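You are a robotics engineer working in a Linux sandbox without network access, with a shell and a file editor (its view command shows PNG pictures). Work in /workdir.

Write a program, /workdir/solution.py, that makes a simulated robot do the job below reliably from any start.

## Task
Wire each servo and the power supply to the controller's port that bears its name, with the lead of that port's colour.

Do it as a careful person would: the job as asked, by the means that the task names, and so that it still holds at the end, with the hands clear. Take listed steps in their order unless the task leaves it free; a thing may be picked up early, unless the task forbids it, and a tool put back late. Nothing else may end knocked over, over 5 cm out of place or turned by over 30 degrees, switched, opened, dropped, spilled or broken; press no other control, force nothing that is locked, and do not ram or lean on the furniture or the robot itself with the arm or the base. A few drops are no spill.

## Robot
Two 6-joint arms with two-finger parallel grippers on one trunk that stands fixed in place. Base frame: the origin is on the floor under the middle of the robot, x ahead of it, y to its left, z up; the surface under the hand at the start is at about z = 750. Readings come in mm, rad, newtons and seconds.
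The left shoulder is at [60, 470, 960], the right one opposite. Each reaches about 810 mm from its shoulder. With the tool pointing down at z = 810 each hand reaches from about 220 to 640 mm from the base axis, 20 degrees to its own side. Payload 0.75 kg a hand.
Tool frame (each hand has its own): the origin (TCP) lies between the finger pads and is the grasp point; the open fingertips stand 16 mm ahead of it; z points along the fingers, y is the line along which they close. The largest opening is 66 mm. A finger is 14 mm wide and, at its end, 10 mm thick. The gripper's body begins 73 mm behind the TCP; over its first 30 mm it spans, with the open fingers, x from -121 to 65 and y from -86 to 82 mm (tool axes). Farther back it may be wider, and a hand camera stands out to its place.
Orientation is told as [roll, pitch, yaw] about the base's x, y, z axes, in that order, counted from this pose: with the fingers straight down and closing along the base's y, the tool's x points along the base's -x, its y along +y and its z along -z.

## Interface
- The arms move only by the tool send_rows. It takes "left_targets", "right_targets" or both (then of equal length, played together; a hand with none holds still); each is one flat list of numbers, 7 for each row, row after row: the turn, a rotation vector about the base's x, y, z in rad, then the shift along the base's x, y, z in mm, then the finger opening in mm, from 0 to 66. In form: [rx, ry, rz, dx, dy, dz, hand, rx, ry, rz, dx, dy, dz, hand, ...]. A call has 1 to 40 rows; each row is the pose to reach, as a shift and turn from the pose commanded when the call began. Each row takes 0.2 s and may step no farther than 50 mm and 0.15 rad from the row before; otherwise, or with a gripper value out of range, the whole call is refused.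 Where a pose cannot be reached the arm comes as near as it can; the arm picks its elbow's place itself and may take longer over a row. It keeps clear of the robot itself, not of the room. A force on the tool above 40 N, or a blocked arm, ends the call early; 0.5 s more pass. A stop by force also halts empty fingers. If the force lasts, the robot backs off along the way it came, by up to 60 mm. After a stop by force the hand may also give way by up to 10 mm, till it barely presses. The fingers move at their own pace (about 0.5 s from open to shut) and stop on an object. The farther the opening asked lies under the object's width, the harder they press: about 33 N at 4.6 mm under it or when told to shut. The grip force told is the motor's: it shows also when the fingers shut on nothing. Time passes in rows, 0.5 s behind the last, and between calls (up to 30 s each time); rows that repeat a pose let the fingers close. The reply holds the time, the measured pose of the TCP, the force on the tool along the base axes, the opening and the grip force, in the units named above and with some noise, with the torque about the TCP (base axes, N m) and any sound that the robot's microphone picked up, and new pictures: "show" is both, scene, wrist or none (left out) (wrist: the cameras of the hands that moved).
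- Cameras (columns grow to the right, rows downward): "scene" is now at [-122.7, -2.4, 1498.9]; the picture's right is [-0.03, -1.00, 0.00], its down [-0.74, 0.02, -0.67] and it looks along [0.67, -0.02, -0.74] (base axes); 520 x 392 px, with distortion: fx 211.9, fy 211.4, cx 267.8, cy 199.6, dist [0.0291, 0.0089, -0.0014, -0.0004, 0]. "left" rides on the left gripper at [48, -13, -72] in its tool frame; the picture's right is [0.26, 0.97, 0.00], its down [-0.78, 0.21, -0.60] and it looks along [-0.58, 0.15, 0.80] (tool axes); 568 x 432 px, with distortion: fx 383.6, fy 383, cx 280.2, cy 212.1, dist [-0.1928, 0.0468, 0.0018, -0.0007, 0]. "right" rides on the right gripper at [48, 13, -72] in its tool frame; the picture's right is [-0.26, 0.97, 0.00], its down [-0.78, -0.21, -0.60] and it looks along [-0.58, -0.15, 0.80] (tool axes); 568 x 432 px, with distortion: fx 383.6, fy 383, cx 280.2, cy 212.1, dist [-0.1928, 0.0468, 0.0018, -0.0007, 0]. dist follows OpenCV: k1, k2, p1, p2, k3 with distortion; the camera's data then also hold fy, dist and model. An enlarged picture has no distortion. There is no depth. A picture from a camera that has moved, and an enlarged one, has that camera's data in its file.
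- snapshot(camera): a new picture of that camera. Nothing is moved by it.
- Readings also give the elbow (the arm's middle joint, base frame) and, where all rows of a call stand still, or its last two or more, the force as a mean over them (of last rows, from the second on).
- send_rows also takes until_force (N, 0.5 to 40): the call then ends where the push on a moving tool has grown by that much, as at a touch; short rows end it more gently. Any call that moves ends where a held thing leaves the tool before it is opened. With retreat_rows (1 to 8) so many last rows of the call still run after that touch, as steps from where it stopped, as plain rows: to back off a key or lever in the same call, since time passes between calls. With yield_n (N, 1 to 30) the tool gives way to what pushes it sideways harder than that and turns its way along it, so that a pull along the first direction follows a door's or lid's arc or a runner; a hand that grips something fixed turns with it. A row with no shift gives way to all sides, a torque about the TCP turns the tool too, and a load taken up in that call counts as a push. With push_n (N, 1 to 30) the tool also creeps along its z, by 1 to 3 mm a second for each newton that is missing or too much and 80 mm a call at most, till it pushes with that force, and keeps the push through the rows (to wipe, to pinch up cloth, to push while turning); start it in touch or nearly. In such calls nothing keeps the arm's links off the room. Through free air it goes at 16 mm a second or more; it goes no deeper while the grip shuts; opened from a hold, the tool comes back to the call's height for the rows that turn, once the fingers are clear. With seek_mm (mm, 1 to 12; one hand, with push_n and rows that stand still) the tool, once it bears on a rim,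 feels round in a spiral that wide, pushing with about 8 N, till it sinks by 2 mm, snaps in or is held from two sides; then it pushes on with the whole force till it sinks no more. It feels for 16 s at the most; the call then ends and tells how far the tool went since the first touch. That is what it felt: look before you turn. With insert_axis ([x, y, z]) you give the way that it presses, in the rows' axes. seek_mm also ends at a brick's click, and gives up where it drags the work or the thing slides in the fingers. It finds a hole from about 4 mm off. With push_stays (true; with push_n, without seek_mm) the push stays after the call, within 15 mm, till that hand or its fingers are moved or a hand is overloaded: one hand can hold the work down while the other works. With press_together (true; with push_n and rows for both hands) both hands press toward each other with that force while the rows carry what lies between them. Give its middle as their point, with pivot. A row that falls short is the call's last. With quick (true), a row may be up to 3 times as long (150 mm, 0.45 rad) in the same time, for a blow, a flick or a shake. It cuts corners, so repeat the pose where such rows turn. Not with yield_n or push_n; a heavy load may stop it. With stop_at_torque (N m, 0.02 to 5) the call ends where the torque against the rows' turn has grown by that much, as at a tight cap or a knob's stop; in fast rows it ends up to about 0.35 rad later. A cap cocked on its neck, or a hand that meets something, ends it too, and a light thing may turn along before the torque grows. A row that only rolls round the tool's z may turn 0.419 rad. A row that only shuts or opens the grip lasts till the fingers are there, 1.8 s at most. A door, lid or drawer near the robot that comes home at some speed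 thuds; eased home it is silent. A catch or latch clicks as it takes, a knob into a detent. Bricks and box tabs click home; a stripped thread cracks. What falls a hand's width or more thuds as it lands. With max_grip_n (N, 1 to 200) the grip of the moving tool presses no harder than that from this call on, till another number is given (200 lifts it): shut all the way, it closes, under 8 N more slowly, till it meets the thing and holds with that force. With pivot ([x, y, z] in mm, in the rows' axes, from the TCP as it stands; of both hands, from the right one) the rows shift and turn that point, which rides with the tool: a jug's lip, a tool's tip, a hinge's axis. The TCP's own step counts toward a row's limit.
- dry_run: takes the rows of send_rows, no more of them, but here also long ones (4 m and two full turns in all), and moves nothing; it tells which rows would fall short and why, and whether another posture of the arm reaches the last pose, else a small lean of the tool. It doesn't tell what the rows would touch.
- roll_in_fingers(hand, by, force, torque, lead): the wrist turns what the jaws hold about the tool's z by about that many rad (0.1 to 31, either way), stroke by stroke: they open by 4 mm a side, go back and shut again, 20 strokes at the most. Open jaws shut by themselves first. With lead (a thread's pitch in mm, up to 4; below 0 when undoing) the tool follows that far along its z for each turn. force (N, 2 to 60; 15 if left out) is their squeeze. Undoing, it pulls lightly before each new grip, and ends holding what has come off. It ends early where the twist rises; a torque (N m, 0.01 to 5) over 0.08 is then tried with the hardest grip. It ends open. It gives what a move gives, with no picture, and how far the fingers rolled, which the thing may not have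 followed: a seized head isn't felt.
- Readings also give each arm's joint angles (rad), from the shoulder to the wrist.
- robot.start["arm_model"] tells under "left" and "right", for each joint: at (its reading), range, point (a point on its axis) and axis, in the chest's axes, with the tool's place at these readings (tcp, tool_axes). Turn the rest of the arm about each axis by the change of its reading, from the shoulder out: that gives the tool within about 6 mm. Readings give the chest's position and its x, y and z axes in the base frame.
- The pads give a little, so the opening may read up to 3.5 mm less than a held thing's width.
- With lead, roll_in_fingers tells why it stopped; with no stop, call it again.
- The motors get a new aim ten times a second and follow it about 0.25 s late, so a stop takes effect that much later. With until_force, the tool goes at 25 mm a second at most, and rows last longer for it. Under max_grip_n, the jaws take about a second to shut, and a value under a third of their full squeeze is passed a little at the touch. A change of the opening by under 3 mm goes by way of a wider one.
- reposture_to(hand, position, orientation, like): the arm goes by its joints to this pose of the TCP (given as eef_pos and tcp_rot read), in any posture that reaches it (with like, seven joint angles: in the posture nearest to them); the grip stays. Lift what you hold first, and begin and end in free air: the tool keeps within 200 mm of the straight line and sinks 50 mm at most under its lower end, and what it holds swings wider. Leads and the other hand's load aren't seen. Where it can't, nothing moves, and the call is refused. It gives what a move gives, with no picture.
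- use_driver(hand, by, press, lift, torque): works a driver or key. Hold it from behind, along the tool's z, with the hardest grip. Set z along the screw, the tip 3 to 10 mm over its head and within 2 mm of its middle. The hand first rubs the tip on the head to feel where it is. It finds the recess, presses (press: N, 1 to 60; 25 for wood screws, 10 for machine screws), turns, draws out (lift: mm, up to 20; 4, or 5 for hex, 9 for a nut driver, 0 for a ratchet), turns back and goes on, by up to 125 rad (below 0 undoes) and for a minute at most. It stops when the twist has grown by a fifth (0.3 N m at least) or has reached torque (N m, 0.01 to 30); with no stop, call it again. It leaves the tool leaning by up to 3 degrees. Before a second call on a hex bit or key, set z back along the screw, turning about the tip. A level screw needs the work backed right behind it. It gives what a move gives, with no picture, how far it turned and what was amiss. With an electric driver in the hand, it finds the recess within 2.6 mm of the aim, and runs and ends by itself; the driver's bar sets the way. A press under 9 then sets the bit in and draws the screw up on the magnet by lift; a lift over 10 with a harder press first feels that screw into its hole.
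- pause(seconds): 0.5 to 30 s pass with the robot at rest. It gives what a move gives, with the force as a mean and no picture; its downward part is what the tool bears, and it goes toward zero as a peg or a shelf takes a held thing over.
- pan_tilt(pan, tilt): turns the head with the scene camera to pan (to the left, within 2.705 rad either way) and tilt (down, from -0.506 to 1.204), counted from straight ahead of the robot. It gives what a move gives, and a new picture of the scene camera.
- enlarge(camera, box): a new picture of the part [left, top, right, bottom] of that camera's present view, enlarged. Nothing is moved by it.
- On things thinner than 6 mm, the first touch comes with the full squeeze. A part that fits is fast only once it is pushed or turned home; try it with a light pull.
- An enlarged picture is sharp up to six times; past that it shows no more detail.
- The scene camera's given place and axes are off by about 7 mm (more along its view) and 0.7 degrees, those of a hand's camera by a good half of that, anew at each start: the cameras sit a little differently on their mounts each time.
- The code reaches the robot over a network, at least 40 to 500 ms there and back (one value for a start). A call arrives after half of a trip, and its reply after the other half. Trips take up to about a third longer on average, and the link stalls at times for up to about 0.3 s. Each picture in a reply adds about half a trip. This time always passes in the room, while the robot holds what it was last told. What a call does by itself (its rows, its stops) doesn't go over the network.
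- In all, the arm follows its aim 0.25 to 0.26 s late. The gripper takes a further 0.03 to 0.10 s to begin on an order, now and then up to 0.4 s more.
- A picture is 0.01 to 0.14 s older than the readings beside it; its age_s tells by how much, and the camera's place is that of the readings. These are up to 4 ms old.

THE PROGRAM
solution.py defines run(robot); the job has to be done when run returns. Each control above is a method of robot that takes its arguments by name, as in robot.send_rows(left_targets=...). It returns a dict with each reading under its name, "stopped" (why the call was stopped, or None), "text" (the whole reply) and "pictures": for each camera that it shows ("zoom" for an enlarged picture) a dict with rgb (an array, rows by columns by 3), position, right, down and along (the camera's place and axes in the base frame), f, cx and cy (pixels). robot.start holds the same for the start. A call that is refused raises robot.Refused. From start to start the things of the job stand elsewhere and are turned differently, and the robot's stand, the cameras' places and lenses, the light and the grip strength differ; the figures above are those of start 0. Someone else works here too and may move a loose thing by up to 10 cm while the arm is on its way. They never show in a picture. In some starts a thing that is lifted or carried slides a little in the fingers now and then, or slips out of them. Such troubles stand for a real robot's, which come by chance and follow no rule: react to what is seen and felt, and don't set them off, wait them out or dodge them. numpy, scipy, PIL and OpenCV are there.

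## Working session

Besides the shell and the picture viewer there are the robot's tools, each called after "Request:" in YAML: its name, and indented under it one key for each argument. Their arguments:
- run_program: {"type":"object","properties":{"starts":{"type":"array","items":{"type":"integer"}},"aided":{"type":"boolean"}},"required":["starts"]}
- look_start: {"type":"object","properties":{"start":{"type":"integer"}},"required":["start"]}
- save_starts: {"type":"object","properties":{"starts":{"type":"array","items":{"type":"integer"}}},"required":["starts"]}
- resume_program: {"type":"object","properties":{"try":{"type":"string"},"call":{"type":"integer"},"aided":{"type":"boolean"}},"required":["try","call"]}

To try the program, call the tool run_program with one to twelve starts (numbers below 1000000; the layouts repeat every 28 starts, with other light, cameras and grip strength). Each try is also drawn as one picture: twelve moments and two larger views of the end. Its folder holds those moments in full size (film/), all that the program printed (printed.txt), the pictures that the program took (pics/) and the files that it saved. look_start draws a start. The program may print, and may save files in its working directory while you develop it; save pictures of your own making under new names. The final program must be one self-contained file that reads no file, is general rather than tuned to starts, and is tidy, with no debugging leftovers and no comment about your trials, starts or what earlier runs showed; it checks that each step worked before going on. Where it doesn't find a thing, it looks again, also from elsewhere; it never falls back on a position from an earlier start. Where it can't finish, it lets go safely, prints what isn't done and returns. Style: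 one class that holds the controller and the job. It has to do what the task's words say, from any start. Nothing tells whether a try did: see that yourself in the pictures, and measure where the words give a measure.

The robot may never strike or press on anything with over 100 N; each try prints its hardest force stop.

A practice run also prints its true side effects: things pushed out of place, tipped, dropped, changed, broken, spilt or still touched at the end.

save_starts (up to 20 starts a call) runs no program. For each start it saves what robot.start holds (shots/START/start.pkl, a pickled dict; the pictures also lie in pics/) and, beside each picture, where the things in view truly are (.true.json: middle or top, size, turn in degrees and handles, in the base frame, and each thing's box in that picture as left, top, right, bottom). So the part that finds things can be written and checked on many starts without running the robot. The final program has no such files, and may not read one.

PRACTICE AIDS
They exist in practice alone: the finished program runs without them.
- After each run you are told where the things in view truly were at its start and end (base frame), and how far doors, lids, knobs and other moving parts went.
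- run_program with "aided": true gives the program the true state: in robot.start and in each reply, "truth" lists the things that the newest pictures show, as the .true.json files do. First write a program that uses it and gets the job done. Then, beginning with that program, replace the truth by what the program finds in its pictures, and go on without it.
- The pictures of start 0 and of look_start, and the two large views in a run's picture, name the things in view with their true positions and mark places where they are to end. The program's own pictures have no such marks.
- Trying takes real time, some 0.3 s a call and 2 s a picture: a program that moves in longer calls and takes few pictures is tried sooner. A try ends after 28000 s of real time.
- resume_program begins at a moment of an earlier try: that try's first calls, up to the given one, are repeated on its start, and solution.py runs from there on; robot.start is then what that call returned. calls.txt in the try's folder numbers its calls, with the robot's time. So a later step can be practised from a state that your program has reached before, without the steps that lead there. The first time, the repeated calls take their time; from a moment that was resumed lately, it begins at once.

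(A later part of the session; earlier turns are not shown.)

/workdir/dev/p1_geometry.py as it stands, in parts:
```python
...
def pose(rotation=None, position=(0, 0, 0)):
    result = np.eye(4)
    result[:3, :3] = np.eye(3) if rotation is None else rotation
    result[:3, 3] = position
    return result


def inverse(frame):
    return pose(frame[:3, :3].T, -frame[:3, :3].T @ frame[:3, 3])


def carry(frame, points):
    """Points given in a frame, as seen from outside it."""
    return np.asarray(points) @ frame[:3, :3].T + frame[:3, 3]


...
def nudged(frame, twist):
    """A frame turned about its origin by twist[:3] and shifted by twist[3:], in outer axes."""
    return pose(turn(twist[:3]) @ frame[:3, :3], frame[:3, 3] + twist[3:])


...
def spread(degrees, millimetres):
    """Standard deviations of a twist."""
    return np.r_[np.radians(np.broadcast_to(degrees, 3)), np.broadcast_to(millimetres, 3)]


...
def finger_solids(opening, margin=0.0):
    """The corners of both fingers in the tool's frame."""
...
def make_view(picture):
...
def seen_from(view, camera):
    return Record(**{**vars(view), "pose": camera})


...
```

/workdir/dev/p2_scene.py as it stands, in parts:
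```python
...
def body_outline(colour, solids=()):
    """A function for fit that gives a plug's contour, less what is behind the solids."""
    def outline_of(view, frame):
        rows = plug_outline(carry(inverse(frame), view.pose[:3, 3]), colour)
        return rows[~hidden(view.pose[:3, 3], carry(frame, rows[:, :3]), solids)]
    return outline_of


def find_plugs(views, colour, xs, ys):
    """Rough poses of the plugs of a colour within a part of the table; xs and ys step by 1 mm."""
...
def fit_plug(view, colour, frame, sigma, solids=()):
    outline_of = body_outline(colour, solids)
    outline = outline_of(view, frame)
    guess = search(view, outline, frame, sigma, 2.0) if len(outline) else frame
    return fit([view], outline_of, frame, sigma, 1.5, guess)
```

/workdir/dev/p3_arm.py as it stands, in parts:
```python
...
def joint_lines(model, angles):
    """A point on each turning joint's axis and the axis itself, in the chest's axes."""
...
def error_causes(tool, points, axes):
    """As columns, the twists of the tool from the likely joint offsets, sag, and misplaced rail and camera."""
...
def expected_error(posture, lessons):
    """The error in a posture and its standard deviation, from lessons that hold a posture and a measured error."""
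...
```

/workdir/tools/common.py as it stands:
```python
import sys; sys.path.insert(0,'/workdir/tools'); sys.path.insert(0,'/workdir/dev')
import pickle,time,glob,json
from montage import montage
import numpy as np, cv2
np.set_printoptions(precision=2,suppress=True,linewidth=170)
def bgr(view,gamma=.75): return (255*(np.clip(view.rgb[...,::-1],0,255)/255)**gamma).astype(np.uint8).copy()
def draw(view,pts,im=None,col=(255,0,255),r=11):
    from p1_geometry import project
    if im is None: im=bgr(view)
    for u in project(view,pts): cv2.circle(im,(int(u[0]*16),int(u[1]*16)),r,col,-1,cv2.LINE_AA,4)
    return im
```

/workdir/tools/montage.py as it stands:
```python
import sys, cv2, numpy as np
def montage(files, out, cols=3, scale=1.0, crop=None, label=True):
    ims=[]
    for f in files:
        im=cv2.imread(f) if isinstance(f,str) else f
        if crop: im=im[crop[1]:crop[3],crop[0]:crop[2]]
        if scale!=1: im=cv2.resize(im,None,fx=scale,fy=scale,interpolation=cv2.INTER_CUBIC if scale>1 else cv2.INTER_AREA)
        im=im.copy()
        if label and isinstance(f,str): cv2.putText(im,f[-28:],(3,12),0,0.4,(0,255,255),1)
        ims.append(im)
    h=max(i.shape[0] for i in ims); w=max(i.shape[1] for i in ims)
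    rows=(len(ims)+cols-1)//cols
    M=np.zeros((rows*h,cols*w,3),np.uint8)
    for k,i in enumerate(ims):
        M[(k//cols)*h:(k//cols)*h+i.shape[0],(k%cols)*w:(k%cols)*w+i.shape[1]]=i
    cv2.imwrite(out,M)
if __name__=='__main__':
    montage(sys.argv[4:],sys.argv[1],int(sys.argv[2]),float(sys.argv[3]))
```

```bash
cd /workdir && cat > tools/t10.py <<'E'
from common import *
from p3_arm import *
st=pickle.load(open('shots/0/start.pkl','rb')); L,mount=pickle.load(open('view/L.pkl','rb'))['left']; h='left'
def rd2pose(rd,h): return pose(Rotation.from_euler('xyz',rd[h+'_tcp_rot']).as_matrix()@TOOL_DOWN,rd[h+'_eef_pos'])
def mk(y,c,port,pale=False): return Record(y=y,colour=c,port=port,round=c=='red',pale=pale,taken=False)
base=pose(None,[-429,-20,-750]); ims=[]; k6=np.r_[[57.3]*3,1,1,1]
def tool_of(rd):
    read=base@rd2pose(rd,h); P,A=joint_lines(st['arm_model'][h],rd[h+'_joint angles'])
    post=Record(angles=np.array(rd[h+'_joint angles']),causes=error_causes(read,carry(base,P+rd['chest position']),A))
    e,sd=expected_error(post,L); return nudged(read,e),sd
def eul(P): return np.degrees(Rotation.from_matrix(P[:3,:3]).as_euler('xyz'))
inhand=None
for run in('006','007','008'):
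  log=pickle.load(open(f'runs/{run}_start0/log.pkl','rb'))
  for k,(t,r) in enumerate(log):
    if 'clock' in r: rd=r
    if h in r['pictures']:
        tool,sd=tool_of(rd); v=seen_from(make_view(r['pictures'][h]),tool@mount); g=rd[h+'_grip_width']
        sol=[carry(tool,s) for s in finger_solids(max(g,16),0.6)]
        if inhand is None:
            c=find_plugs([v],'blue',np.arange(-160,0.),np.arange(200,360.)); 
            if not c: print('none'); ims.append(bgr(v)); continue
            fr=c[0].pose; sg=spread([4,4,8],[4,4,4])
        else: fr=tool@inhand; sg=spread(3,2)
        t0=time.time(); f=fit_plug(v,'blue',fr,sg,sol)
        rel=inverse(tool)@f.pose
        print(run,k,t,g,'tool',tool[:3,3],'plug',f.pose[:3,3],eul(f.pose),f.count,round(f.share,2),'rel',rel[:3,3],eul(TOOL_DOWN@rel[:3,:3]),'sd',np.sqrt(np.diag(np.linalg.inv(f.information+1e-6*np.eye(6))))*k6,round(time.time()-t0,1))
        if g<17 and inhand is None: inhand=rel
        ims.append(draw(v,carry(f.pose,body_outline('blue',sol)(v,f.pose)[:,:3])))
montage([i[40:330,130:440] for i in ims[:15]],'view/m.png',5,1.1)
E
python3 tools/t10.py
```

```text
006 12 plug 32.2 tool [-90.48 283.17  58.98] plug [-93.1  284.83   4.28] [ 0.78 -0.07 76.04] 87 0.98 rel [14.87  1.43 52.72] [-0.56 16.68  0.93] sd [2.37 1.57 0.58 0.07 0.62 1.02] 0.6
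006 17 plug 32.2 tool [-91.88 283.52  23.87] plug [-93.45 285.05   4.14] [ 0.1  -0.45 75.75] 89 1.0 rel [ 4.56  1.4  19.27] [-1.15 15.98  0.85] sd [1.24 1.27 0.46 0.06 0.55 0.63] 0.6
006 20 plug 32.2 tool [-92.13 283.37  16.19] plug [-93.52 284.96   4.34] [ 0.31 -0.16 75.75] 88 0.99 rel [ 2.23  1.47 11.74] [-0.85 16.25  0.61] sd [1.09 1.27 0.44 0.06 0.55 0.56] 0.6
006 23 plug 14.5 tool [-92.93 283.7   16.29] plug [-93.37 285.31   4.51] [ 1.43 -0.67 75.25] 53 1.0 rel [ 1.92  0.53 11.73] [-0.03 15.61  0.18] sd [1.22 1.5  0.68 0.07 0.61 0.66] 0.5
006 26 held 14.5 tool [-90.38 283.65  75.9 ] plug [-90.78 285.05  64.52] [ 1.86 -1.05 75.64] 59 0.97 rel [ 2.15  0.33 11.26] [-0.12 16.01  0.25] sd [1.19 1.55 0.71 0.09 0.58 0.62] 0.4
006 31 face 14.5 tool [-53.19 164.89  49.07] plug [-52.18 165.08  37.54] [-0.26 -1.42 -0.69] 61 0.95 rel [ 2.33  0.26 11.33] [ 0.04 15.19  0.11] sd [1.51 1.62 0.69 0.63 0.18 0.71] 0.4
006 36 face 14.5 tool [-31.34 167.6   45.67] plug [-30.02 167.84  33.87] [-0.41 -0.55 -0.47] 49 0.77 rel [ 1.99  0.27 11.71] [-0.36 15.48 -0.39] sd [1.44 1.52 1.4  0.68 0.21 0.73] 0.4
007 4  14.9 tool [-29.73 169.48  53.78] plug [-29.92 170.16  42.11] [ 0.42 -0.99 -1.15] 47 0.92 rel [ 3.53  0.51 11.13] [-0.64 15.66 -0.85] sd [1.46 1.52 1.45 0.68 0.21 0.74] 0.4
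007 7  14.9 tool [-14.44 166.27  55.88] plug [-14.99 166.66  44.28] [-0.66  1.23 -3.11] 44 0.67 rel [ 3.69  0.36 11.01] [-1.13 17.01 -1.48] sd [1.75 1.59 1.43 0.67 0.22 0.74] 0.5
007 10  14.9 tool [-14.54 166.25  55.77] plug [-14.91 166.65  44.06] [-0.5   0.86 -3.33] 45 0.69 rel [ 3.62  0.35 11.14] [-1.16 16.92 -1.74] sd [1.67 1.55 1.47 0.69 0.21 0.75] 0.4
007 12  25.5 tool [-17.72 167.01  53.53] plug [-15.03 166.71  43.99] [-0.43  1.45 -2.41] 70 0.79 rel [-0.05 -0.24  9.92] [-0.72 16.98 -0.48] sd [1.31 1.26 0.59 0.63 0.17 0.66] 0.6
007 14  25.5 tool [-26.29 169.83  95.3 ] plug [-30.45 165.2   80.96] [-1.91  0.54 -3.27] 25 0.35 rel [ 7.6  -4.94 12.74] [-3.04 15.62 -1.46] sd [ 4821.36 11256.38   824.31   300.44   352.66   859.94] 0.7
008 2  14.8 tool [-14.71 166.04  55.96] plug [-15.55 166.22  44.57] [-1.09  1.8  -3.05] 48 0.74 rel [ 3.81  0.18 10.77] [-1.46 16.98 -1.87] sd [1.67 1.45 1.39 0.7  0.2  0.76] 0.4
008 5  14.8 tool [-14.33 165.7   55.96] plug [-14.87 166.12  44.1 ] [-0.93  2.21 -1.87] 51 0.78 rel [ 3.47  0.45 11.35] [-1.17 16.62 -1.57] sd [1.59 1.45 1.25 0.71 0.23 0.8 ] 0.4
008 8  14.8 tool [-14.74 165.36  56.28] plug [-15.46 165.77  44.53] [-0.37  2.53 -1.63] 52 0.8 rel [ 3.52  0.36 11.24] [-0.99 16.37 -1.64] sd [1.51 1.43 1.14 0.65 0.22 0.75] 0.4
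008 9  14.8 tool [-14.74 165.36  56.28] plug [-15.64 165.68  44.73] [-0.69  2.81 -1.64] 50 0.77 rel [ 3.64  0.28 11.  ] [-1.31 16.65 -1.65] sd [1.54 1.42 1.21 0.63 0.21 0.72] 0.4
008 12  14.8 tool [-14.97 165.41  56.34] plug [-15.18 165.99  44.11] [-0.37  1.81 -1.34] 48 0.83 rel [ 3.2   0.61 11.8 ] [-0.55 15.94 -1.38] sd [1.46 1.55 1.44 0.72 0.23 0.84] 0.4
008 15  14.8 tool [-15.71 165.88  56.36] plug [-16.56 166.06  44.81] [-1.11  1.96 -1.61] 50 0.77 rel [ 3.72  0.23 10.96] [-1.25 16.5  -1.61] sd [1.53 1.5  1.28 0.64 0.2  0.72] 0.4
008 18  14.8 tool [-27.47 166.16  53.07] plug [-28.25 166.68  41.4 ] [-0.16  2.48 -0.6 ] 54 0.98 rel [ 3.55  0.47 11.15] [-0.52 16.31 -0.64] sd [1.5  1.46 0.85 0.65 0.18 0.77] 0.4
008 21  14.8 tool [-34.72 168.01  49.34] plug [-35.61 168.64  37.63] [ 0.14  2.93 -0.54] 52 1.0 rel [ 3.56  0.49 11.19] [-0.75 16.21 -0.67] sd [1.48 1.49 0.82 0.64 0.18 0.77] 0.4
008 24  14.8 tool [-39.46 168.01  49.15] plug [-40.26 168.7   37.35] [ 0.01  3.04 -0.38] 49 1.0 rel [ 3.49  0.54 11.31] [-0.83 16.32 -0.5 ] sd [1.46 1.53 0.76 0.62 0.18 0.78] 0.4
```

View /workdir/view/m.png

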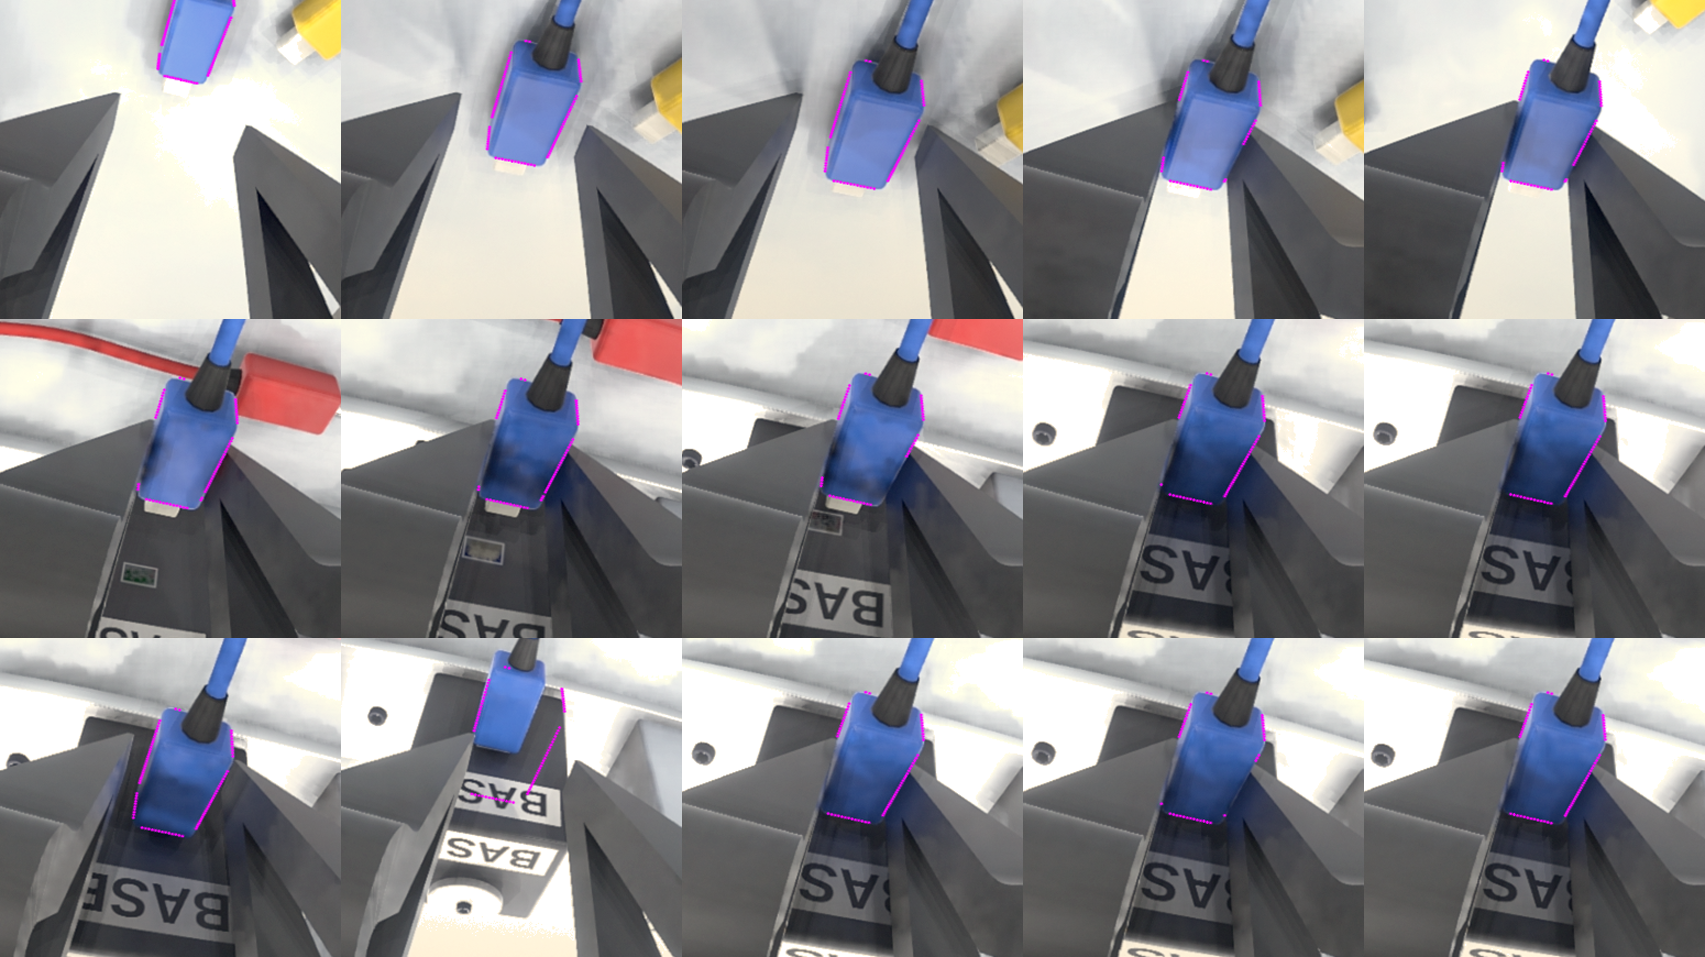

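```bash
cd /workdir && for r in 1.8 2.3; do sed -i "s/BODY, BODY_ROUNDING = .*/BODY, BODY_ROUNDING = np.array([15.0, 8.0, 6.5]), $r/" dev/p1_geometry.py; python3 tools/t10.py | awk 'NR<=5||NR==9||NR==11||NR==15' | cut -c1-170; done
python3 - <<'E'
import pickle,sys
sys.path.insert(0,'tools')
from montage import montage
log=pickle.load(open('runs/006_start0/log.pkl','rb'))
montage([log[k][1]['pictures']['zoom']['rgb'][...,::-1] for k in (13,18,27)],'view/m.png',3,1.0)
E
```

```text
006 12 plug 32.2 tool [-90.48 283.17  58.98] plug [-93.1  284.09   5.47] [ 1.03 -0.42 76.01] 78 0.94 rel [15.2   1.27 51.36] [-0.31 16.33  0.91] sd [2.57 1.82 0.65 0.07 0
006 17 plug 32.2 tool [-91.88 283.52  23.87] plug [-93.46 284.26   5.07] [ 0.19 -0.57 75.73] 83 1.0 rel [ 5.03  1.23 18.16] [-1.07 15.86  0.83] sd [1.32 1.48 0.48 0.06 0.
006 20 plug 32.2 tool [-92.13 283.37  16.19] plug [-93.52 284.21   5.17] [ 0.28 -0.19 75.73] 83 1.0 rel [ 2.69  1.31 10.74] [-0.89 16.22  0.59] sd [1.14 1.49 0.46 0.06 0.
006 23 plug 14.5 tool [-92.93 283.7   16.29] plug [-93.41 284.67   5.2 ] [ 1.48 -1.06 75.16] 54 0.98 rel [ 2.32  0.42 10.89] [-0.   15.21  0.1 ] sd [1.27 1.74 0.74 0.08 0
006 26 held 14.5 tool [-90.38 283.65  75.9 ] plug [-90.82 284.3   65.31] [ 1.85 -1.29 75.74] 60 0.97 rel [ 2.62  0.2  10.28] [-0.1  15.78  0.35] sd [1.27 1.77 0.68 0.08 0
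007 7  14.9 tool [-14.44 166.27  55.88] plug [-15.66 166.56  45.06] [-0.82  1.01 -3.09] 40 0.66 rel [ 4.12  0.24 10.08] [-1.29 16.79 -1.46] sd [2.09 1.69 1.51 0.69 0.24 0
007 12  25.5 tool [-17.72 167.01  53.53] plug [-13.39 167.67  42.4 ] [ 4.72 -0.39 -2.57] 61 0.73 rel [-1.17  0.78 11.88] [ 4.39 15.14 -0.63] sd [2.86 2.77 0.97 1.5  0.35 
008 8  14.8 tool [-14.74 165.36  56.28] plug [-16.2  165.57  45.45] [-0.57  2.47 -1.78] 48 0.8 rel [ 4.02  0.17 10.16] [-1.23 16.31 -1.79] sd [1.78 1.53 1.11 0.65 0.23 0.
006 12 plug 32.2 tool [-90.48 283.17  58.98] plug [-93.09 283.51   6.48] [ 1.12 -0.91 75.81] 75 0.96 rel [15.46  1.14 50.24] [-0.28 15.84  0.71] sd [2.77 2.2  0.71 0.08 0
006 17 plug 32.2 tool [-91.88 283.52  23.87] plug [-93.46 283.53   5.96] [ 0.22 -0.64 75.68] 78 1.0 rel [ 5.45  1.07 17.11] [-1.05 15.79  0.78] sd [1.38 1.77 0.51 0.07 0.
006 20 plug 32.2 tool [-92.13 283.37  16.19] plug [-93.54 283.45   6.01] [ 0.21 -0.19 75.76] 77 0.99 rel [3.16 1.15 9.71] [-0.96 16.22  0.63] sd [1.15 1.72 0.48 0.07 0.57
006 23 plug 14.5 tool [-92.93 283.7   16.29] plug [-93.41 283.93   6.01] [ 1.39 -1.16 74.99] 57 0.98 rel [2.79 0.25 9.91] [-0.14 15.11 -0.07] sd [1.34 2.04 0.71 0.08 0.67
006 26 held 14.5 tool [-90.38 283.65  75.9 ] plug [-90.81 283.56  66.1 ] [ 1.82 -1.44 75.57] 55 0.96 rel [3.07 0.04 9.32] [-0.18 15.63  0.19] sd [1.36 2.05 0.72 0.09 0.65
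007 7  14.9 tool [-14.44 166.27  55.88] plug [-16.44 166.42  45.98] [-0.96  0.97 -2.97] 38 0.67 rel [4.62 0.08 8.98] [-1.39 16.76 -1.34] sd [2.37 1.82 1.5  0.69 0.23 0.78
007 12  25.5 tool [-17.72 167.01  53.53] plug [-16.57 166.45  45.62] [-0.59  1.08 -2.45] 61 0.78 rel [ 0.99 -0.54  7.93] [-0.89 16.61 -0.52] sd [1.82 1.51 0.7  0.7  0.19 
008 8  14.8 tool [-14.74 165.36  56.28] plug [-16.86 165.5   46.28] [-0.46  2.3  -1.36] 46 0.81 rel [4.46 0.1  9.21] [-1.01 16.14 -1.35] sd [1.98 1.64 1.31 0.69 0.24 0.82
```

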